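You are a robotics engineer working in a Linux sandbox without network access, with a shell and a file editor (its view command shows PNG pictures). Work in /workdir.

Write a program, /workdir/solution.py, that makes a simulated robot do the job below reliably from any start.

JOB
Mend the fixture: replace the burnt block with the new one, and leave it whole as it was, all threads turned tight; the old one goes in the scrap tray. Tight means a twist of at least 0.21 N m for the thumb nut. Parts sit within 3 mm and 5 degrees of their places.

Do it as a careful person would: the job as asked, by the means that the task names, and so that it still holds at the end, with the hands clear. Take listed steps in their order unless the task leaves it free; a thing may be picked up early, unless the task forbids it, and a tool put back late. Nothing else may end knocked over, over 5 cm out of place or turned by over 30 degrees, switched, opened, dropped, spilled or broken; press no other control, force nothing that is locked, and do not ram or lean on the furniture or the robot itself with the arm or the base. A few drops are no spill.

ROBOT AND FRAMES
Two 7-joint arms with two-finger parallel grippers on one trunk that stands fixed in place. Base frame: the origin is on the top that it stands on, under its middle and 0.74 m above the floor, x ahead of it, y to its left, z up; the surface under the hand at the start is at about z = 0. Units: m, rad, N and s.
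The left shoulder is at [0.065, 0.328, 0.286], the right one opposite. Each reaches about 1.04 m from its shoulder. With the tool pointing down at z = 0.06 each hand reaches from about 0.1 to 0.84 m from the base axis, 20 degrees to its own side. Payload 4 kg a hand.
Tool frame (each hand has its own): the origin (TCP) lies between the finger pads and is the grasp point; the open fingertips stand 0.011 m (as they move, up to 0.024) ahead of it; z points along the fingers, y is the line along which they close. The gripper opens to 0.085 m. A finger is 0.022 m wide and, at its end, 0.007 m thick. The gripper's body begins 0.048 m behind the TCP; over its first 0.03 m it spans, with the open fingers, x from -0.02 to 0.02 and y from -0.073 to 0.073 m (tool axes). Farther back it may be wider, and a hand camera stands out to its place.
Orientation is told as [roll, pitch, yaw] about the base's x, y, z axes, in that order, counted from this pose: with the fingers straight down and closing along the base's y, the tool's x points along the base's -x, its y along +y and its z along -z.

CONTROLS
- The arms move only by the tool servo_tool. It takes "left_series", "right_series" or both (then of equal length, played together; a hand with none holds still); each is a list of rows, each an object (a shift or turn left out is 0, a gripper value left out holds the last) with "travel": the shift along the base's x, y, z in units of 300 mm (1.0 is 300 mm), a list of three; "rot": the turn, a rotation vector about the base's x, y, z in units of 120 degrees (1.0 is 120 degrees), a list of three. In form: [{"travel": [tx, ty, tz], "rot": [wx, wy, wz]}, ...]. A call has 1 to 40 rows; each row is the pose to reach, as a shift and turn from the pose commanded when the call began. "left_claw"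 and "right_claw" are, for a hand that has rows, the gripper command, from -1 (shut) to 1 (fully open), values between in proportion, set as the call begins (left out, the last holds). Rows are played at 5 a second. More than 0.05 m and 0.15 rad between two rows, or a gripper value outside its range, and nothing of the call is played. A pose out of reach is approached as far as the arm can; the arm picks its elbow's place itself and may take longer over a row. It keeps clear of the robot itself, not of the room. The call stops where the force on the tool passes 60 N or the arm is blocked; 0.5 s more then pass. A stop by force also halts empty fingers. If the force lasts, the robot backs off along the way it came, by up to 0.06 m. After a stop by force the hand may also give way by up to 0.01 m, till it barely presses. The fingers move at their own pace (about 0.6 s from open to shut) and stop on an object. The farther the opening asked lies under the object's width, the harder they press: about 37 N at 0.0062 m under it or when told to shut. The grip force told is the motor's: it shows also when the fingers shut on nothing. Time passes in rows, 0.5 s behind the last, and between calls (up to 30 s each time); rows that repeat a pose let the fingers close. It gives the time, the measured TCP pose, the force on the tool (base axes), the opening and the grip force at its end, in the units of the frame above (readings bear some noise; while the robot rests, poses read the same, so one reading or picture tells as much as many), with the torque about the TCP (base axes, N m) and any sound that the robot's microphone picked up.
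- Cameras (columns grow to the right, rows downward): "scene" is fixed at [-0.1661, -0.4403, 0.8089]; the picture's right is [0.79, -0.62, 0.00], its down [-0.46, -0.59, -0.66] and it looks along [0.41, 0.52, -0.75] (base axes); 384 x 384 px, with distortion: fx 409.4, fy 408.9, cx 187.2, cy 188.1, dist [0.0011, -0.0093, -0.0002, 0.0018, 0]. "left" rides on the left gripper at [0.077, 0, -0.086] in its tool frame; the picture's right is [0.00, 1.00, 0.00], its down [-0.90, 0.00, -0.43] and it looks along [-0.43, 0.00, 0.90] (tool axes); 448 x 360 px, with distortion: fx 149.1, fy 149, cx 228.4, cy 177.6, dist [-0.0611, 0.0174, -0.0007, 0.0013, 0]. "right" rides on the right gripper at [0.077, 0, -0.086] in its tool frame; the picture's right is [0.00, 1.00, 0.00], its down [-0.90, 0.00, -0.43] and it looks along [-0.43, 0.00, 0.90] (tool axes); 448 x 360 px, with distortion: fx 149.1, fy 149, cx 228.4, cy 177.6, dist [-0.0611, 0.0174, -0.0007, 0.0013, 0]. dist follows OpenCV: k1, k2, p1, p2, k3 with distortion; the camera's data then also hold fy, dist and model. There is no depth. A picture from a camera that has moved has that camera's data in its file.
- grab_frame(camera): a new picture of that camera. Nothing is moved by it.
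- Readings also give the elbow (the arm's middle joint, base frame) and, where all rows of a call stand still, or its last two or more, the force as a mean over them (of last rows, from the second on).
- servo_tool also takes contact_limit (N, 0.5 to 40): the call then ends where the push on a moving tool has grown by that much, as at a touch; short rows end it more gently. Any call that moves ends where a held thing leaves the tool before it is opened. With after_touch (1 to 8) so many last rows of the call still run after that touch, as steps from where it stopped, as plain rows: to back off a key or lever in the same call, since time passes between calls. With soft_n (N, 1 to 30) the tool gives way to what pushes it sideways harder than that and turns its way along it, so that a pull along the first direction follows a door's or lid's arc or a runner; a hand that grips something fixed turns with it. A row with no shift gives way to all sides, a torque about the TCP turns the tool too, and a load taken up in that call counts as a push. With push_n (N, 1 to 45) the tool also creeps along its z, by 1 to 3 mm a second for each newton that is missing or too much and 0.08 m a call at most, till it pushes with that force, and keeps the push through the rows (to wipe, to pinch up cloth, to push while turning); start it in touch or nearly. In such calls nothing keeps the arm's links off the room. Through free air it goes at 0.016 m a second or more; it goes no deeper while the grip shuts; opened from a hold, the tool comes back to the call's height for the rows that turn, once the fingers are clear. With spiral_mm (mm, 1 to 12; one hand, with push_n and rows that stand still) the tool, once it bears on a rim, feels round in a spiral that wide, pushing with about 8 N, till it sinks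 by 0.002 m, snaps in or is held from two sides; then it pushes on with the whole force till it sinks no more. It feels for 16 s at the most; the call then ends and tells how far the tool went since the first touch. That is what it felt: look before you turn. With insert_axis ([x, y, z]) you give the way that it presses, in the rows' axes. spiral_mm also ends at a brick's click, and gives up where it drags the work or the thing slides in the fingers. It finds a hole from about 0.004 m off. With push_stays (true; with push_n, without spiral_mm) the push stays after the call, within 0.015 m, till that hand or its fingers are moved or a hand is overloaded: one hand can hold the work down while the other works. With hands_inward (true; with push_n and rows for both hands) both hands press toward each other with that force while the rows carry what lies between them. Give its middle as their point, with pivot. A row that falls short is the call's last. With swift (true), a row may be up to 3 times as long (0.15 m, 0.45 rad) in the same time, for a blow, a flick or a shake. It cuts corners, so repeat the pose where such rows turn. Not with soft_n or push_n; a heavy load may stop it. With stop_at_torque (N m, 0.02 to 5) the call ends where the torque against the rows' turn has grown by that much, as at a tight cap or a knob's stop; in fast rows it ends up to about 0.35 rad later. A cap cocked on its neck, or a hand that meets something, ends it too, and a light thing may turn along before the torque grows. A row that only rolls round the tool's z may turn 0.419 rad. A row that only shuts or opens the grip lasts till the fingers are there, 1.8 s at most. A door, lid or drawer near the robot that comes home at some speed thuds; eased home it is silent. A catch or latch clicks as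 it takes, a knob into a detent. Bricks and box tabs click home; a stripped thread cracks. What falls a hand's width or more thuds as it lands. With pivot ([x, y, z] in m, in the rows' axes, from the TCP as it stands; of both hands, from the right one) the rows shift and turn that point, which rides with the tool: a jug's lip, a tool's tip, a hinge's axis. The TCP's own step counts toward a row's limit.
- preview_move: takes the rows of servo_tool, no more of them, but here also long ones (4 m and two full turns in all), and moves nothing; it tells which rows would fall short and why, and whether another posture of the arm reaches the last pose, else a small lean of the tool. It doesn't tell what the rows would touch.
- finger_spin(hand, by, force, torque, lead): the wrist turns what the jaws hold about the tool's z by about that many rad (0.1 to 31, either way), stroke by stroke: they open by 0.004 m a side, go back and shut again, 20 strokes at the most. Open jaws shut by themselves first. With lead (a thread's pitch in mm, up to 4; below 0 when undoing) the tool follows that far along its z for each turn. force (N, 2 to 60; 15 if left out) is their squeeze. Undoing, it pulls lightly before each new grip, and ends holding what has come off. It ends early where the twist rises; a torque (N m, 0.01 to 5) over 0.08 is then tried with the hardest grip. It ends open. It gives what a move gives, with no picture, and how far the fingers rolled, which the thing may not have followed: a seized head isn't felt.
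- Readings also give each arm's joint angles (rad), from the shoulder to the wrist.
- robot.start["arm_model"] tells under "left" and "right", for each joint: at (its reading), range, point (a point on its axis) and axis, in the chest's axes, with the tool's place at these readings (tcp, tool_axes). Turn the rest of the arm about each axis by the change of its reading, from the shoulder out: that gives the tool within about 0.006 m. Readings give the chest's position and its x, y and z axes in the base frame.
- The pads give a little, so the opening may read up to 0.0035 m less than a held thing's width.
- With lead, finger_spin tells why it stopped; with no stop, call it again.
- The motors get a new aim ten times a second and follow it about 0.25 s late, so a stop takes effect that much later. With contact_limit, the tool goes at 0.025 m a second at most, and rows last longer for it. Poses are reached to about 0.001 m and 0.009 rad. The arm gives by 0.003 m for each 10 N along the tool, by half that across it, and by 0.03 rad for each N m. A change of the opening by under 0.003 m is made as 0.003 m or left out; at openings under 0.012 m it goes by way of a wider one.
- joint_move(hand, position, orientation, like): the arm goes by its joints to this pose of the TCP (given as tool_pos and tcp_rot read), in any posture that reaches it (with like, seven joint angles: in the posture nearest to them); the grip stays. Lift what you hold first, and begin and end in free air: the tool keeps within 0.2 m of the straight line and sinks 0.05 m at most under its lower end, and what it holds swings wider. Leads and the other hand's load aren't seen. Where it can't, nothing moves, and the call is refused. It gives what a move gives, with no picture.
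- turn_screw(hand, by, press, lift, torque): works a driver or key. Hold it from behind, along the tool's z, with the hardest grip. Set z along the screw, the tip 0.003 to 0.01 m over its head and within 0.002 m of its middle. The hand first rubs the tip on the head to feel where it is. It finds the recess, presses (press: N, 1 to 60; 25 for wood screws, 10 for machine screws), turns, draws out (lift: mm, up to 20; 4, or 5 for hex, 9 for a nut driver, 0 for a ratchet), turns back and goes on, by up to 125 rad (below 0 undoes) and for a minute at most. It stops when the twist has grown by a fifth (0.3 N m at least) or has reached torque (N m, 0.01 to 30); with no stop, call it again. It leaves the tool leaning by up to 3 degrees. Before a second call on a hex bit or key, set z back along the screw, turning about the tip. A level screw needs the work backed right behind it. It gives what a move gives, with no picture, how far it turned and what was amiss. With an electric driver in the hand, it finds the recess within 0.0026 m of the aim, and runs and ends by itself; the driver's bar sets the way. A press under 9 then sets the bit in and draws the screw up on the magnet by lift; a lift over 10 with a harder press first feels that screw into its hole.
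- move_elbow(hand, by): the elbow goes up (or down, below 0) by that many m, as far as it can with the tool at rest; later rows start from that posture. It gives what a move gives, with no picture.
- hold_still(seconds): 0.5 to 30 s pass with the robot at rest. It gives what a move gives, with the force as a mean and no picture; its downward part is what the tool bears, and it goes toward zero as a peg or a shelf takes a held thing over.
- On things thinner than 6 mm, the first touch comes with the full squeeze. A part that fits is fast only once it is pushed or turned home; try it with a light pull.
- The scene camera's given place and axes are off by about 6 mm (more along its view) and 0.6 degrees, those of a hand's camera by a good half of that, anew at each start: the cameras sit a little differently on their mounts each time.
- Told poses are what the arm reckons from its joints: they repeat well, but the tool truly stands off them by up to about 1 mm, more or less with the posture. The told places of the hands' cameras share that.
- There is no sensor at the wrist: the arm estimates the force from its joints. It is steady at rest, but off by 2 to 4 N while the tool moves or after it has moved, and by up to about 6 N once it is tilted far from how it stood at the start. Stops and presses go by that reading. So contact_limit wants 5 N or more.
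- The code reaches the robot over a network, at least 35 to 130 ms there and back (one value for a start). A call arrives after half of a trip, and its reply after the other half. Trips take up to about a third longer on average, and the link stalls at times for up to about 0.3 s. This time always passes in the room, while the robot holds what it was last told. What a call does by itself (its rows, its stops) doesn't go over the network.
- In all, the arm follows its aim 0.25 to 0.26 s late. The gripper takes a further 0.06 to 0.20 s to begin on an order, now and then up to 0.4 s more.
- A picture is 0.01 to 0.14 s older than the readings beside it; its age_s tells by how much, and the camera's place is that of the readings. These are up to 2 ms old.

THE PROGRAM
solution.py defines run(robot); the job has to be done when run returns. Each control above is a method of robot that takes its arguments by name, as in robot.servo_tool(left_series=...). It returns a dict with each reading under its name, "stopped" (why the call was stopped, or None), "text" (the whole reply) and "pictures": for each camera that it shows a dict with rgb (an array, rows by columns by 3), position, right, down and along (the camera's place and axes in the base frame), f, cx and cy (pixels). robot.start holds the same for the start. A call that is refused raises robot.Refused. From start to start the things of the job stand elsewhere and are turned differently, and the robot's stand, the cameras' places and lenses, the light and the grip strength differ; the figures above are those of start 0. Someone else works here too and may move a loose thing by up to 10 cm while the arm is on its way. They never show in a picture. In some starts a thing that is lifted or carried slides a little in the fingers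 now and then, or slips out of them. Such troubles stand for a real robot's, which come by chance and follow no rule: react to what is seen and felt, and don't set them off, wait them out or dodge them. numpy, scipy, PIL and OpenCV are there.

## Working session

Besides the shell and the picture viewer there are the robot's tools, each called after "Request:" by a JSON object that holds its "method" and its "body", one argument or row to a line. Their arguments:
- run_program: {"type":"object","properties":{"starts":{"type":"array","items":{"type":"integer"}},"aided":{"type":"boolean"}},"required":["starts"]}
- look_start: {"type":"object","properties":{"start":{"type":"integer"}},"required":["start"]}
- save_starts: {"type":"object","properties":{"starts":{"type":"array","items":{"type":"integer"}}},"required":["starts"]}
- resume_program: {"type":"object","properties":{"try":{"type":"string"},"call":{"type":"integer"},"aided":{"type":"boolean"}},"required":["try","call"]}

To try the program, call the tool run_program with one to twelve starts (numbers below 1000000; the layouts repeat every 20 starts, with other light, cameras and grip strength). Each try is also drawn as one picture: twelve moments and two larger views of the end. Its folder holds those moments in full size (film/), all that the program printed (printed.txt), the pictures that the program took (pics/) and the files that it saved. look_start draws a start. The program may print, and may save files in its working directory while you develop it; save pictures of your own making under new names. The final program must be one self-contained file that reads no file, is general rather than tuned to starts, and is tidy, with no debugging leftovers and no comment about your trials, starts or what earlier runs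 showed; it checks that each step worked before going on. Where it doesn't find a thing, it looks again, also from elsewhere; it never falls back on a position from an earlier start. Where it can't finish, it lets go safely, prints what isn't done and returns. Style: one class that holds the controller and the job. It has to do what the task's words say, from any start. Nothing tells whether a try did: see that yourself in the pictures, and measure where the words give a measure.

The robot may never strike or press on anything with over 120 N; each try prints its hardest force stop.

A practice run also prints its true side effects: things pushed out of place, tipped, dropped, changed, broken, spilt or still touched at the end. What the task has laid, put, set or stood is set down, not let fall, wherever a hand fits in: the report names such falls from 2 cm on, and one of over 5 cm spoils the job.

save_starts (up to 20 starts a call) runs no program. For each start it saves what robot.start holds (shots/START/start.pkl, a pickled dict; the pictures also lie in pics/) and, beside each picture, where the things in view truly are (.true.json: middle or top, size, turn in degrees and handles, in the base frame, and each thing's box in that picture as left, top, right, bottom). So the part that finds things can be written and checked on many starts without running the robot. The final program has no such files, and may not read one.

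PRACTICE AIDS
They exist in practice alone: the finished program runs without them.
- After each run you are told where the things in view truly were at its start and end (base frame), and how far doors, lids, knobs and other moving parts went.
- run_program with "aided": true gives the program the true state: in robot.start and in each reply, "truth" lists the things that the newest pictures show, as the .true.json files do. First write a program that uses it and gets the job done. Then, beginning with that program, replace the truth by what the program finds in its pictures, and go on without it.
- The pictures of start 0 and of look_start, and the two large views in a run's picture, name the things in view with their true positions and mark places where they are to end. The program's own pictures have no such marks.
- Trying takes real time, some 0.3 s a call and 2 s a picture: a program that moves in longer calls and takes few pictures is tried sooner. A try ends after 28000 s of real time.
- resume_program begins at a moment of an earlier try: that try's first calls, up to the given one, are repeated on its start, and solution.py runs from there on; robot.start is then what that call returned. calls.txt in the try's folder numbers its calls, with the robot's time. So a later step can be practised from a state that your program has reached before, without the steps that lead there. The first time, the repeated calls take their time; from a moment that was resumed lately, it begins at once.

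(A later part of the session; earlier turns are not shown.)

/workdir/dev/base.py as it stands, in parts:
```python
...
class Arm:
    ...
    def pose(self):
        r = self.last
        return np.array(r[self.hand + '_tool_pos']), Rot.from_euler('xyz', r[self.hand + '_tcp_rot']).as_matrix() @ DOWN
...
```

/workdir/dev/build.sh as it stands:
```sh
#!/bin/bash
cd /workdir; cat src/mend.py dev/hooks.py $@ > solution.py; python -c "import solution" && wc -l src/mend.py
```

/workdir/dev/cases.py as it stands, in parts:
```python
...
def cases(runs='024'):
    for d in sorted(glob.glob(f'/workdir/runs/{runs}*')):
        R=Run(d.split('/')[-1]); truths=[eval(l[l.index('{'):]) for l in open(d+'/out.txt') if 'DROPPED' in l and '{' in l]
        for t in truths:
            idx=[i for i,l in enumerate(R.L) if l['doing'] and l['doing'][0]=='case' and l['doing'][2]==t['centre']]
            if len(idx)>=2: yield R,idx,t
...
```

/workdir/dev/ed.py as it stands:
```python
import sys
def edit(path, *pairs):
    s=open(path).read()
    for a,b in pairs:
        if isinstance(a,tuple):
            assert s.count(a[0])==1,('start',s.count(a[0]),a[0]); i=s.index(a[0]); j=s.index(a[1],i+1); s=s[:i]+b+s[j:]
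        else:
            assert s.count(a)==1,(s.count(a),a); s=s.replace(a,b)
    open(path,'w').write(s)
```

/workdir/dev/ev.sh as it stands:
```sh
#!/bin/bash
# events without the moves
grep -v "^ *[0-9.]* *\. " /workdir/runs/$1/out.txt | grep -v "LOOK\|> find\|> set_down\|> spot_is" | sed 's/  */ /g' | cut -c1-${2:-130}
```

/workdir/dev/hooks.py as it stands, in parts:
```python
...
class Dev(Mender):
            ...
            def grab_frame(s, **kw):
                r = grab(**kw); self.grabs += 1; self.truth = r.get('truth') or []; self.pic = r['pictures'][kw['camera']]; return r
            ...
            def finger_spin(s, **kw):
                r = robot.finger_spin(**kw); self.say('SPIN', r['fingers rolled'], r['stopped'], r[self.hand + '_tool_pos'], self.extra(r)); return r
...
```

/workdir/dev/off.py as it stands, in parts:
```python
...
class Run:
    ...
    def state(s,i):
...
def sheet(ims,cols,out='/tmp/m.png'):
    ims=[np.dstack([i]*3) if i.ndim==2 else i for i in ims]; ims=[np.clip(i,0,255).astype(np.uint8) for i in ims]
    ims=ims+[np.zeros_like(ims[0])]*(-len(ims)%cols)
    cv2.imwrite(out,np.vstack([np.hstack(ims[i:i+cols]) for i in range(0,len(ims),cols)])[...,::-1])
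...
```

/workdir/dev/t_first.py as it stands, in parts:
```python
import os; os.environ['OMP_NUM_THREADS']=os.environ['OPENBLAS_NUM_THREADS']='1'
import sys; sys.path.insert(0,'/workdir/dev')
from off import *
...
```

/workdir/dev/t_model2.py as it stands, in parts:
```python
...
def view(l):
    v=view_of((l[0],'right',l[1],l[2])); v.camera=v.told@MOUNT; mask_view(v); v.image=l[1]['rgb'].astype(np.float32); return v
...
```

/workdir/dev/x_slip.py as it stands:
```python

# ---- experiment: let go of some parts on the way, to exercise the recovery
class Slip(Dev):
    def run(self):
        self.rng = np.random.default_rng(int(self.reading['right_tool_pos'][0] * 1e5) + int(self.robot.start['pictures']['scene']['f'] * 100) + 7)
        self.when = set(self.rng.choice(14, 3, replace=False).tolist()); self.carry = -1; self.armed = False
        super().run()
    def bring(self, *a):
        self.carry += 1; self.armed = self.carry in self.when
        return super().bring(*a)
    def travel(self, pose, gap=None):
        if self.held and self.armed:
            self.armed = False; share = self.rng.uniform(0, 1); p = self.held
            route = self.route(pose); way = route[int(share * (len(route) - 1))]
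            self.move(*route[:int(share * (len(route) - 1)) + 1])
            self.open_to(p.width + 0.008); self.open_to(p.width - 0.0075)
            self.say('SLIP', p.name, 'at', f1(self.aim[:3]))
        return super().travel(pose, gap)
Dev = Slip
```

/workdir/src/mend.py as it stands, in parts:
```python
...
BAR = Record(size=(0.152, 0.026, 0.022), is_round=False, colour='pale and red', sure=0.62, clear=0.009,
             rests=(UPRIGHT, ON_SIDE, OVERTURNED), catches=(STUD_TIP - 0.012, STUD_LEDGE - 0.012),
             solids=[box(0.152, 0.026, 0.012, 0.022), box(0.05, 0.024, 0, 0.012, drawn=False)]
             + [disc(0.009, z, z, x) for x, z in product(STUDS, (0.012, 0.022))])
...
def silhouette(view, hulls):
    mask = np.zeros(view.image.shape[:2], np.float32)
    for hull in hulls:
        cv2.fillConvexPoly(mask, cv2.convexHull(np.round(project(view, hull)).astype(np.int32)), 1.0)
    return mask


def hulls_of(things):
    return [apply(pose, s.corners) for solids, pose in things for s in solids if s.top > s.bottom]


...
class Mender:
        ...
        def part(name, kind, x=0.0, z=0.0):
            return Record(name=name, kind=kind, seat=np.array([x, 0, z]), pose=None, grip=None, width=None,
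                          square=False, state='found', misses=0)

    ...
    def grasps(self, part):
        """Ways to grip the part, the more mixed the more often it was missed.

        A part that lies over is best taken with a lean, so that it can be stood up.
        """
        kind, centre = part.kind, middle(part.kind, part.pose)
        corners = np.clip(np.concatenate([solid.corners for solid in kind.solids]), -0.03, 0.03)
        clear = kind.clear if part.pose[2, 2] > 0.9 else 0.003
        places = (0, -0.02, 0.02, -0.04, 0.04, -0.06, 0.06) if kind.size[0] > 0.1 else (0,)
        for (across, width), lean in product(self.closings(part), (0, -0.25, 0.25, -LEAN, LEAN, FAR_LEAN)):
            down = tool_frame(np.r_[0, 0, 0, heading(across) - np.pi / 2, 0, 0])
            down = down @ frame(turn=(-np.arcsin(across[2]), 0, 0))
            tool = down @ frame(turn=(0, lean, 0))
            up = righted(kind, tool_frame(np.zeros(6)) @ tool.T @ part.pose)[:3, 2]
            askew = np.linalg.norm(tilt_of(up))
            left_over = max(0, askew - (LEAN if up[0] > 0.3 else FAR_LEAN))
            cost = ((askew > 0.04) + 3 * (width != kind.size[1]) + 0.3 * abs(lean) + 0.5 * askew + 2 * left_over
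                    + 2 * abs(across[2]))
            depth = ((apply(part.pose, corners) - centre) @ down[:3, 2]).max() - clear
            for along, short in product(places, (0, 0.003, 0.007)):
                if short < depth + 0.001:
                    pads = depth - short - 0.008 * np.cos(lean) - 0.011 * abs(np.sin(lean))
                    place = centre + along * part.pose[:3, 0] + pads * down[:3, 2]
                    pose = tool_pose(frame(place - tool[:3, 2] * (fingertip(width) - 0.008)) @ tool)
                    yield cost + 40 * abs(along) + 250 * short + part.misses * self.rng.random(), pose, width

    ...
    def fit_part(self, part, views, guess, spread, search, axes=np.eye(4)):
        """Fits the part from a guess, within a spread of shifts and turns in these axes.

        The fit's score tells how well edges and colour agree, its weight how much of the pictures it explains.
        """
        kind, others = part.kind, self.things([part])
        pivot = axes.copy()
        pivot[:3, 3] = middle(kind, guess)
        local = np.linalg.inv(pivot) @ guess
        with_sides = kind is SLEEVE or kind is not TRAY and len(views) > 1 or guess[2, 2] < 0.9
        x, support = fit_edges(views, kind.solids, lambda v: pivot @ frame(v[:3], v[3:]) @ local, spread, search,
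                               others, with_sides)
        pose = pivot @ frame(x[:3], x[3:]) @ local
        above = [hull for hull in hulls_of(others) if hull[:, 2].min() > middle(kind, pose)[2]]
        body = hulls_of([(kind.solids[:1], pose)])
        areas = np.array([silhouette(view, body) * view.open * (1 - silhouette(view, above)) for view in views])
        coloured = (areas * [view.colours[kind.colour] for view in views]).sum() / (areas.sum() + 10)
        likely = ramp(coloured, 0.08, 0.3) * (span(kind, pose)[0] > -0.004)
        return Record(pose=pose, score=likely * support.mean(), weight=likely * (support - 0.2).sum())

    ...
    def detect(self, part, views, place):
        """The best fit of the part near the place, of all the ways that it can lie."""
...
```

```bash
cd /workdir; dev/ev.sh 028_start27 150 | awk '$1>360 && $1<720' | grep -v "> " | head -70
```

```text
 373.1 fit sleeve 0.95 at [110.5 120.5 -0.0] moved [0.5 0.5 -0.0] no truth
 375.1 fit sleeve 0.95 at [205.1 69.9 36.0] moved [-0.2 0.2 0.0] no truth
 383.8 < pick FALSE
 385.0 fit sleeve 0.22 at [205.3 73.2 88.5] moved [-0.5 3.5 -0.0] no truth
 385.0 fit sleeve 0.96 at [205.4 69.8 36.0] moved [0.1 0.0 0.0] no truth
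 408.1 fit sleeve 0.94 at [390.0 -189.8 0.0] moved [0.0 0.2 0.0] no truth
 411.6 fit nest plate 0.84 at [205.2 129.8 27.9] moved [-0.2 0.0 -0.1] no truth
 437.0 fit nest plate 0.92 at [339.2 -269.7 -0.1] moved [-0.8 0.3 -0.1] no truth
 440.7 fit burnt block 0.85 at [205.5 130.5 12.0] moved [0.2 0.7 0.0] no truth
 456.6 fit scrap tray 0.79 at [144.7 -198.9 0.2] moved [-0.3 0.0 0.0] no truth
 471.7 fit burnt block 0.89 at [143.5 -197.8 4.0] moved [-1.2 1.1 0.0] no truth
 471.7 fit scrap tray 0.79 at [144.9 -197.7 0.3] moved [0.2 1.2 0.1] no truth
 475.6 fit new block 0.94 at [111.6 201.3 0.1] moved [-0.2 -0.0 0.0] no truth
 479.4 fit new block 0.99 at [111.6 201.4 0.1] moved [-0.1 0.0 0.0] no truth
 484.3 NOT SQUARE new block width 0.048 up in tool [0.00 0.00 -1.00] at [0.2 -0.0 25.3]
 503.9 fit new block 0.96 at [350.0 -359.9 0.0] moved [-0.0 0.1 0.0] no truth
 508.5 fit new block 0.95 at [350.0 -359.9 0.0] moved [0.0 -0.1 0.0] no truth
 526.2 fit new block 0.94 at [205.2 129.7 38.7] moved [0.1 0.4 0.1] no truth
 534.1 fit new block 0.86 at [206.1 129.9 12.0] moved [0.7 0.1 0.0] no truth
 537.6 fit nest plate 0.92 at [339.5 -270.4 -0.1] moved [0.3 -0.7 -0.1] no truth
 540.9 fit nest plate 0.85 at [339.7 -270.3 -0.2] moved [0.2 0.0 -0.1] no truth
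 555.9 fit nest plate 0.73 at [205.9 130.2 110.1] moved [0.1 0.2 -0.2] no truth
 564.0 < bed FALSE
 565.4 fit nest plate 0.63 at [206.5 131.4 37.0] moved [3.2 1.6 -0.0] no truth
 565.4 fit nest plate 0.78 at [205.1 130.2 27.9] moved [-0.3 0.5 -0.1] no truth
 579.7 fit nest plate 0.72 at [205.3 130.1 110.2] moved [0.1 -0.0 -0.2] no truth
 590.8 fit nest plate 0.80 at [205.1 130.4 27.9] moved [-0.3 0.6 -0.1] no truth
 594.4 fit sleeve 0.96 at [389.7 -189.4 0.0] moved [-0.4 0.4 0.0] no truth
 596.9 fit sleeve 0.97 at [390.1 -189.3 0.0] moved [0.4 0.1 0.0] no truth
 610.9 fit sleeve 0.88 at [205.5 69.2 110.6] moved [-0.1 -0.4 0.1] no truth
 636.4 fit sleeve 0.96 at [205.6 70.2 36.0] moved [0.2 0.4 0.0] no truth
 638.4 fit sleeve 0.91 at [110.2 120.2 -0.0] moved [-0.3 -0.3 0.0] no truth
 640.9 fit sleeve 0.94 at [110.4 120.3 0.0] moved [0.2 0.0 0.0] no truth
 654.2 fit sleeve 0.90 at [205.6 189.6 110.4] moved [0.2 0.1 0.1] no truth
 672.9 fit sleeve 0.94 at [206.3 189.9 36.0] moved [0.9 0.1 0.0] no truth
 675.8 fit bridge bar 0.97 at [279.8 -139.9 0.1] moved [0.3 -0.3 0.0] no truth
 679.7 fit bridge bar 0.97 at [279.3 -139.5 0.1] moved [-0.5 0.4 0.1] no truth
 693.4 fit bridge bar 0.95 at [205.8 129.6 99.2] moved [0.0 -0.4 0.1] no truth
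 703.0 fit bridge bar 0.97 at [205.9 130.4 54.0] moved [0.5 0.7 0.0] no truth
 705.0 fit thumb nut 0.93 at [180.2 -39.9 -0.0] moved [0.0 0.1 -0.0] no truth
 707.7 fit thumb nut 0.95 at [180.0 -39.8 -0.0] moved [-0.2 0.1 -0.0] no truth
```

```bash
cd /workdir; cat dev/x_tight.py | head -40; cat > solution.py <<'EOF'
def run(robot):
    def nuts():
        r = robot.grab_frame(camera='right'); print('NUTS', [(t['centre'], t['yaw']) for t in r['truth'] if t['name'] == 'thumb nut'], flush=True)
    print(robot.start['right_tool_pos'], robot.start['right_joint angles'])
    nuts()
    for _ in range(3):
        r = robot.finger_spin(hand='right', by=12, lead=1.25, force=40, torque=0.5)
        print([l for l in r['text'].split('\n') if not l.startswith(('left', 'chest'))])
        nuts()
EOF
```

```text
def run(robot):
    d = Dev(robot) if 'right' in robot.start.get('pictures', {}) and 'left' in robot.start['pictures'] else None
    if d is None:
        d = Mender.__new__(Mender); d.robot, d.reading, d.aims, d.held = robot, robot.start, {}, None
    d.hand = 'right'; d.aim = d.measured(); start = d.aim.copy(); start[:2] = (0.1552, 0.1201); start[4:] = 0
    def show(tag):
        r = d.reading; t = robot.grab_frame(camera='right').get('truth') or []
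        n = [x for x in t if x['name'] == 'thumb nut' and x['centre'][2] > 0.05]
        print(f"{tag:8s} t={r['time']:.0f} yaw={np.degrees(d.measured()[3]):.1f} aim={np.degrees(d.aim[3]):.1f} Tz={r['right_ft_torque'][2]} F={r['right_contact_force']} gap={d.gap()} nut={[(x['yaw'], x['centre'][2]) for x in n]} {(r['stopped'] or '')[:50]}")
    def stroke(by, per, torque):
        path = np.linspace(d.aim, d.aim + [0, 0, by / 2 / np.pi * PITCH, by, 0, 0], int(abs(by) / per) + 1)[1:]
        d.reading = robot.servo_tool(**d.rows([*path, path[-1], path[-1]]), stop_at_torque=torque)
        d.aim = d.measured() if d.reading['stopped'] else path[-1]
        return d.reading['stopped']
    d.move(start); show('start')
    for k in range(3):
        d.close_on(0.03); show('grip')
        s = stroke(-3.0, 0.1, 0.4); show('stroke')
        if s: break
        d.open_to(0.042); d.move(at_height(start, d.aim[2]))
    for k in range(8):
        d.move(d.aim - [0, 0, 0, 0.03, 0, 0]); show('step')
    d.open_to(0.042); show('open')
    for force in (15, 40, 40):
        d.move(at_height(start, 0.1012))
        d.reading = robot.finger_spin(hand='right', by=3, lead=1.25, torque=0.5, force=force); d.aim = d.measured()
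        show(f"spin{force} {d.reading['fingers rolled']}")
```

Request:
{"method": "resume_program", "body": {
  "try": "028_start27",
  "call": 463,
  "aided": true
}}

```text
start 27: the program ran to its end; ended at 900 s after 7 calls; force stops 0; side effects: none; picture: runs/029_start27/film.png
truly, at the start (base frame, m): new block middle [0.111, 0.202, 0.013], turned -62.0 degrees; nest plate middle [0.205, 0.13, 0.033], turned -90.0 degrees; bridge bar middle [0.205, 0.13, 0.065], turned -90.0 degrees; white sleeve middle [0.205, 0.19, 0.051], turned -90.0 degrees; white sleeve middle [0.205, 0.07, 0.051], turned -90.0 degrees; thumb nut middle [0.205, 0.19, 0.083], turned -90.0 degrees; thumb nut middle [0.205, 0.07, 0.083], turned -90.0 degrees; scrap tray top [0.145, -0.2, 0.004], turned -93.0 degrees; fixture leaflet middle [0.439, 0.176, 0.133], turned -82.0 degrees
truly, at the end (base frame, m): new block middle [0.205, 0.13, 0.025], turned 90.0 degrees; nest plate middle [0.205, 0.13, 0.033], turned -90.0 degrees; bridge bar middle [0.205, 0.13, 0.065], turned -90.0 degrees; white sleeve middle [0.206, 0.19, 0.051], turned -98.0 degrees; white sleeve middle [0.205, 0.07, 0.051], turned -74.0 degrees; thumb nut middle [0.25, -0.029, 0.008], turned 52.0 degrees; thumb nut middle [0.205, 0.07, 0.083], turned 13.0 degrees; burnt block middle [0.143, -0.198, 0.017], turned -118.0 degrees; scrap tray top [0.145, -0.2, 0.004], turned -93.0 degrees; fixture leaflet middle [0.439, 0.176, 0.133], turned -82.0 degrees; scrap tray middle [0.145, -0.2, 0.014], turned -93.0 degrees
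[0.2054, 0.0694, 0.1019] [0.534, 0.883, -1.15, 1.848, 0.93, 1.072, 1.529]
NUTS [([0.25, -0.029, 0.008], 52.0), ([0.205, 0.07, 0.083], 17.0)]
['time: 875.7', 'right_tool_pos: [0.2042, 0.0693, 0.1004]', 'right_tcp_rot: [0.0, 0.004, -2.538]', 'right_contact_force: [-0.4, -0.2, -1.1]', 'right_mean force: [-0.05, 0.03, -1.04]', 'right_ft_torque: [0.14, 0.02, 0.03]', 'right_finger_gap: 0.0448', 'right_finger_force: 0.2', 'right_joint angles: [1.012, 0.567, -0.302, 1.873, 0.244, 0.735, -0.846]', 'right_elbow: [0.1838, -0.1428, 0.6421]', 'fingers rolled: 5.62', 'strokes: 4', 'stopped: the twist at the wrist rose to the torque asked for']
NUTS [([0.25, -0.029, 0.008], 52.0), ([0.205, 0.07, 0.083], 14.0)]
['time: 887.9', 'right_tool_pos: [0.2046, 0.0693, 0.1001]', 'right_tcp_rot: [0.003, 0.007, -2.543]', 'right_contact_force: [-0.5, -1.4, -1.0]', 'right_mean force: [-0.4, -1.31, -1.01]', 'right_ft_torque: [0.34, -0.06, 0.13]', 'right_finger_gap: 0.0421', 'right_finger_force: 0.1', 'right_joint angles: [1.019, 0.565, -0.293, 1.874, 0.244, 0.733, -0.853]', 'right_elbow: [0.1819, -0.1419, 0.642]', 'fingers rolled: 0.017', 'strokes: 2', 'stopped: the twist at the wrist rose to the torque asked for']
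NUTS [([0.25, -0.029, 0.008], 52.0), ([0.205, 0.07, 0.083], 14.0)]
['time: 900.1', 'right_tool_pos: [0.2044, 0.0692, 0.0998]', 'right_tcp_rot: [0.005, 0.01, -2.569]', 'right_contact_force: [-1.0, 0.2, -1.4]', 'right_mean force: [-0.87, 0.16, -1.33]', 'right_ft_torque: [0.08, -0.18, 0.1]', 'right_finger_gap: 0.0421', 'right_finger_force: 0.0', 'right_joint angles: [1.031, 0.564, -0.279, 1.878, 0.239, 0.728, -0.878]', 'right_elbow: [0.179, -0.1411, 0.6419]', 'fingers rolled: 0.017', 'strokes: 2', 'stopped: the twist at the wrist rose to the torque asked for']
NUTS [([0.25, -0.029, 0.008], 52.0), ([0.205, 0.07, 0.083], 13.0)]
```

```bash
cd /workdir; dev/ev.sh 028_start24 150 | awk '$1>605 && $1<665'; echo; dev/ev.sh 028_start35 150 | awk '$1>565 && $1<720' | grep -v "> "; echo; dev/ev.sh 028_start22 150 | awk '$1>465 && $1<510' | grep -v "> "; grep -v "head pan" runs/028_start25/out.txt | grep -c FALSE; dev/ev.sh 028_start25 150 | grep -E "FALSE|DETECT" | grep -v comes_loose
```

```text
 605.1 > sits_true bridge bar
 605.1 fit bridge bar 0.85 at [204.6 129.6 99.2] moved [-0.0 0.3 0.2] no truth
 607.6 > sink bridge bar
 609.2 > sink bridge bar
 618.7 > bed 
 622.3 fit bridge bar 0.95 at [205.9 129.4 54.1] moved [1.0 0.2 0.1] no truth
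 622.3 > put_on thumb nut
 625.0 fit thumb nut 0.89 at [279.7 -90.6 0.0] moved [-0.2 -0.2 0.0] no truth
 625.0 > pick thumb nut
 625.0 > grasp thumb nut
 627.4 fit thumb nut 0.89 at [280.0 -90.5 0.0] moved [0.2 0.1 0.0] no truth
 637.0 > mount thumb nut
 639.7 > sits_true thumb nut
 639.7 fit thumb nut 0.83 at [205.1 68.8 110.9] moved [-0.3 -0.4 0.1] no truth
 642.2 > sink thumb nut
 643.8 > bed 
 648.3 fit thumb nut 0.48 at [204.5 68.9 83.5] moved [-0.4 -0.3 0.0] no truth
 648.3 fit thumb nut 0.44 at [202.5 65.7 76.0] moved [-2.4 -3.5 0.0] no truth
 648.3 fit thumb nut 0.49 at [204.6 68.9 83.5] moved [-0.4 -0.3 0.0] no truth
 648.3 fit thumb nut 0.39 at [206.0 71.2 88.5] moved [1.0 2.0 -0.0] no truth
 648.3 > search thumb nut
 648.3 > overview 
 659.0 DETECT thumb nut 0.74 place [187.5 37.5 20.0] at [205.0 69.1 91.1] up [0.00 0.00 1.00] no truth
 659.0 > screw_on thumb nut

 571.1 fit sleeve 0.95 at [204.5 140.4 36.0] moved [-0.2 0.3 0.0] no truth
 573.0 fit bridge bar 0.94 at [109.3 110.4 0.1] moved [-0.4 -0.0 0.0] no truth
 575.9 fit bridge bar 0.42 at [105.2 110.4 0.1] moved [-4.1 0.0 0.0] no truth
 575.9 < grasp FALSE
 575.9 < pick FALSE
 577.4 fit bridge bar 0.42 at [105.0 110.4 0.1] moved [-4.3 0.0 0.0] no truth
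 589.0 DETECT bridge bar 0.25 place [0.0 37.5 20.0] at [7.8 15.8 17.0] up [-0.01 1.00 -0.00] no truth
 603.9 DETECT bridge bar 0.71 place [105.0 -5.0 20.0] at [105.0 58.6 23.1] up [0.00 -0.00 -1.00] no truth
 617.0 fit bridge bar 0.79 at [104.9 58.7 34.1] moved [-0.1 0.1 0.0] no truth
 621.7 NOT SQUARE bridge bar width 0.026 up in tool [0.25 -0.00 0.97] at [-1.6 0.0 7.4]
 649.8 fit bridge bar 0.02 at [380.3 -263.0 76.0] moved [-1.9 -0.8 0.0] no truth
 656.8 DETECT bridge bar 0.74 place [405.0 -285.0 20.0] at [438.6 -318.9 11.1] up [0.00 0.00 1.00] no truth
 666.8 fit bridge bar 0.98 at [438.6 -318.8 0.1] moved [-0.0 0.1 0.1] no truth
 682.6 fit bridge bar 0.94 at [204.3 80.7 98.2] moved [0.1 0.5 0.1] no truth
 692.0 fit bridge bar 0.96 at [204.4 81.0 54.0] moved [-0.3 0.9 0.0] no truth
 693.9 fit thumb nut 0.94 at [270.3 229.7 -0.0] moved [-0.1 0.1 -0.0] no truth
 696.4 fit thumb nut 0.94 at [270.4 229.8 -0.0] moved [0.1 0.1 0.0] no truth
 710.0 fit thumb nut 0.95 at [204.1 19.8 110.7] moved [0.1 -0.1 -0.1] no truth
 718.5 fit thumb nut 0.93 at [204.8 19.8 83.5] moved [0.1 -0.3 -0.0] no truth

 465.4 fit new block 0.94 at [71.2 92.4 0.1] moved [0.1 0.0 0.0] no truth
 478.2 fit new block 0.85 at [205.6 132.4 38.8] moved [-0.0 2.2 -0.2] no truth
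 478.2 < sits_true FALSE
 490.5 fit new block 0.96 at [101.0 120.0 0.0] moved [1.0 -0.0 0.0] no truth
 492.9 fit new block 0.95 at [100.8 120.2 0.1] moved [-0.2 0.3 0.0] no truth
 506.0 fit new block 0.92 at [204.4 129.9 38.9] moved [0.0 0.1 0.1] no truth
0
 65.8 DETECT scrap tray 0.82 place [190.0 -132.5 20.0] at [188.9 -131.5 14.1] up [0.00 0.00 1.00] no truth
 79.0 DETECT new block 0.69 place [237.5 167.5 20.0] at [236.0 169.5 8.0] up [-0.00 0.00 1.00] no truth
```

```bash
cd /workdir; awk '$1>572 && $1<660' runs/028_start35/out.txt | cut -c1-150 | grep -v "^ *[0-9.]* *\. " ; cat > /tmp/v.py <<'EOF'
import sys; sys.path.insert(0,'/workdir/dev')
from off import *
R=Run('028_start35'); ims=[]
for i,l in enumerate(R.L):
    if 572<l['time']<652:
        im=cv2.imread(R.files[i])[...,::-1].copy(); cv2.putText(im,f"{i} {l['time']:.0f}",(5,20),0,0.6,(255,255,0),2); ims.append(im)
print(len(ims)); sheet(ims,4)
EOF
python /tmp/v.py
```

```text
 573.0    LOOK 59
 573.0    fit bridge bar 0.94 at [109.3 110.4 0.1] moved [-0.4 -0.0 0.0] no truth
 573.0   > pick bridge bar
 573.0    > grasp bridge bar
 575.9     LOOK 60
 575.9     fit bridge bar 0.42 at [105.2 110.4 0.1] moved [-4.1 0.0 0.0] no truth
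 575.9    < grasp FALSE
 575.9   < pick FALSE
 577.4   > find bridge bar
 577.4    LOOK 61
 577.4    fit bridge bar 0.42 at [105.0 110.4 0.1] moved [-4.3 0.0 0.0] no truth
 577.4    > search bridge bar
 579.5     LOOK 62
 584.2     LOOK 63
 589.0     LOOK 64
 589.0     DETECT bridge bar 0.25 place [0.0 37.5 20.0] at [7.8 15.8 17.0] up [-0.01 1.00 -0.00] no truth
 598.1     LOOK 65
 600.3     LOOK 66
 603.9     LOOK 67
 603.9     DETECT bridge bar 0.71 place [105.0 -5.0 20.0] at [105.0 58.6 23.1] up [0.00 -0.00 -1.00] no truth
 603.9   > pick bridge bar
 603.9    > grasp bridge bar
 617.0     LOOK 68
 617.0     fit bridge bar 0.79 at [104.9 58.7 34.1] moved [-0.1 0.1 0.0] no truth
 621.7     NOT SQUARE bridge bar width 0.026 up in tool [0.25 -0.00 0.97] at [-1.6 0.0 7.4]
 626.7   > lay_aside bridge bar
 634.0    > spot_is_free bridge bar
 634.0     LOOK 69
 634.0    > set_down bridge bar
 647.3   > find bridge bar
 649.8    LOOK 70
 649.8    fit bridge bar 0.02 at [380.3 -263.0 76.0] moved [-1.9 -0.8 0.0] no truth
 649.8    > search bridge bar
 649.8     LOOK 71
 653.5     LOOK 72
 656.8     LOOK 73
 656.8     DETECT bridge bar 0.74 place [405.0 -285.0 20.0] at [438.6 -318.9 11.1] up [0.00 0.00 1.00] no truth
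 656.8   > pick bridge bar
 656.8    > grasp bridge bar
13
```

View /tmp/m.png

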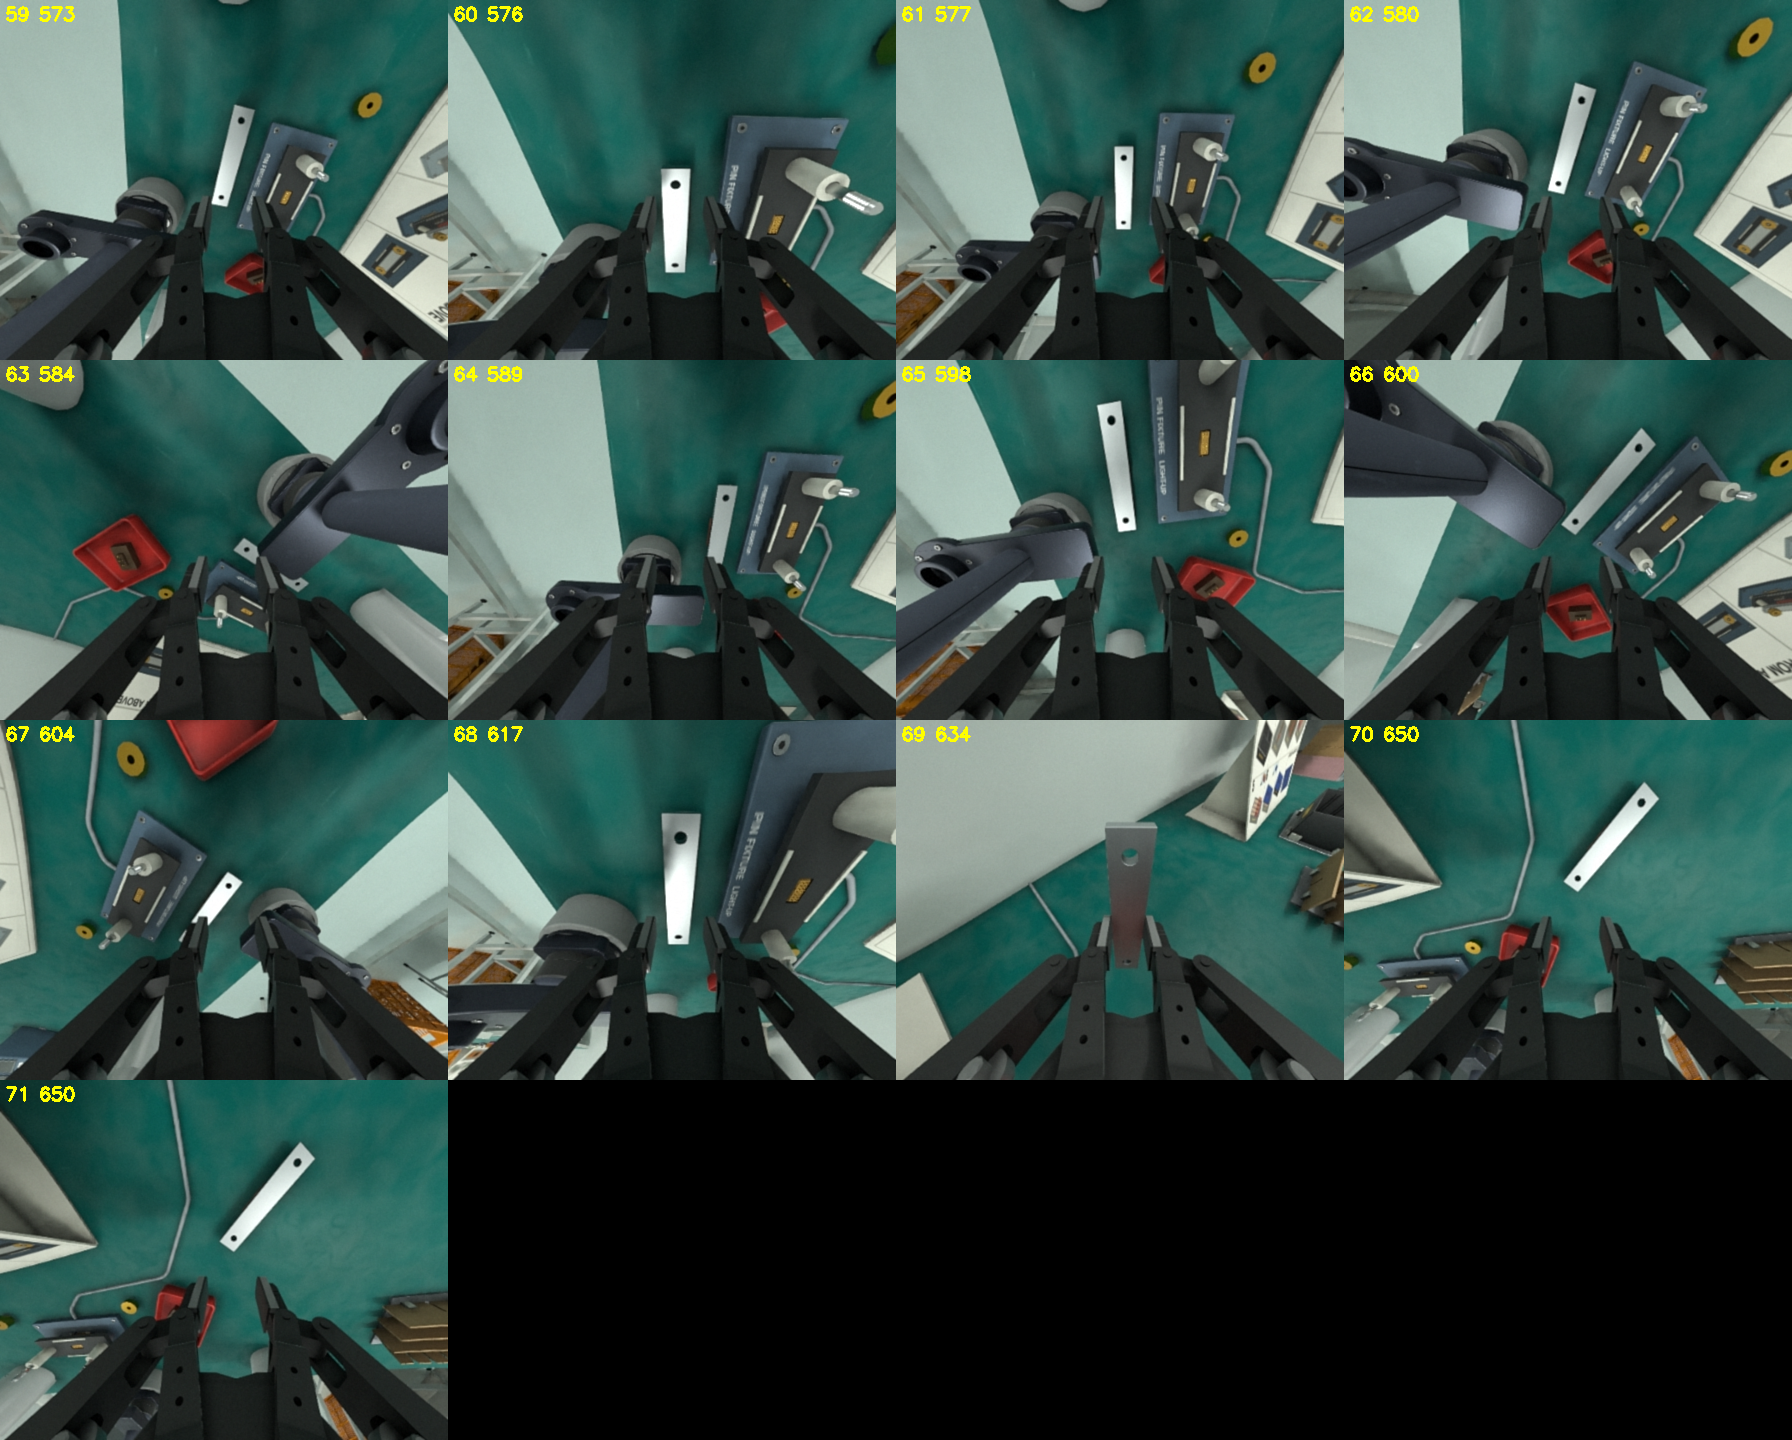

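```bash
cd /workdir; cat > /tmp/e.py <<'EOF'
import sys; sys.path.insert(0,'/workdir/dev')
from ed import edit
p='/workdir/src/mend.py'
edit(p,
("""        body = hulls_of([(kind.solids[:1], pose)])
""", """        shows_pad = kind is BAR and pose[2, 2] < -0.5
        body, colour = hulls_of([(kind.solids, pose)])[int(shows_pad)], 'red' if shows_pad else kind.colour
"""),
("silhouette(view, body) * view.open", "silhouette(view, [body]) * view.open"),
("[view.colours[kind.colour] for view in views]", "[view.colours[colour] for view in views]"),
("""            cost = ((askew > 0.04) + 3 * (width != kind.size[1]) + 0.3 * abs(lean) + 0.5 * askew + 2 * left_over
                    + 2 * abs(across[2]))""",
"""            reverses = part.grip is not None and tool[:3, 0] @ part.pose[:3, 0] * part.grip[0, 0] < -0.9
            cost = ((askew > 0.04) + 3 * (width != kind.size[1]) + 0.3 * abs(lean) + 0.5 * askew + 2 * left_over
                    + 2 * abs(across[2]) + 0.6 * reverses)"""),
)
EOF
python /tmp/e.py; cat > /tmp/v.py <<'EOF'
import sys; sys.path.insert(0,'/workdir/dev')
from off import *
R=Run('028_start35'); S=[R.state(i) for i in (65,66,67)]; m=S[-1][0]
f=m.detect(m.bar,[s[1] for s in S],np.array([.105,-.005,.02])); print(f.score,f.weight,f.pose)
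EOF
python /tmp/v.py; cd dev; python t_det.py all $(python - <<'EOF'
import sys; sys.argv=['x']
from cases import *
print(' '.join(str(n) for n,(R,idx,t) in enumerate(cases()) if t['name']=='bridge bar'))
EOF
)
```

```text
0.8205668847214279 288.56360139546393 [[ 0.   -1.   -0.    0.1 ]
 [ 1.    0.    0.    0.06]
 [-0.   -0.    1.    0.  ]
 [ 0.    0.    0.    1.  ]]
OK   4 bar    z22 t 89 0.80 e1.2 t94 y0      rank 0/5  6s
OK   9 bar    z15 t 10 0.74 e0.8 t10 y-0     rank 0/4  6s
BAD 12 bar    z13 t 90 0.49 e91.7 t104 y-14  rank 0/4  6s
BAD 22 bar    z11 t180 0.27 e77.0 t90 y-81   rank 0/3  6s
OK  29 bar    z12 t  3 0.70 e0.9 t0 y0       rank 0/2  6s
OK  39 bar    z11 t  0 0.86 e0.5 t0 y-0      rank 0/5  6s
OK  46 bar    z13 t 90 0.69 e0.4 t90 y0      rank 1/4  6s
OK  52 bar    z17 t 90 0.72 e0.9 t90 y-0     rank 1/4  6s
BAD 61 bar    z26 t147 0.65 e1.6 t165 y-0    rank 0/4  6s
OK  65 bar    z11 t180 0.76 e0.4 t180 y0     rank 0/2  6s
7 of 10 ranks [0, 0, 0, 0, 0, 0, 1, 1, 0, 0]
bridge bar [0.27, 0.49, 0.65, 0.69, 0.7, 0.72, 0.74, 0.76, 0.8, 0.86]
neg []
```

```bash
cd /workdir; dev/build.sh dev/x_slip.py
```

```text
1339 src/mend.py
```

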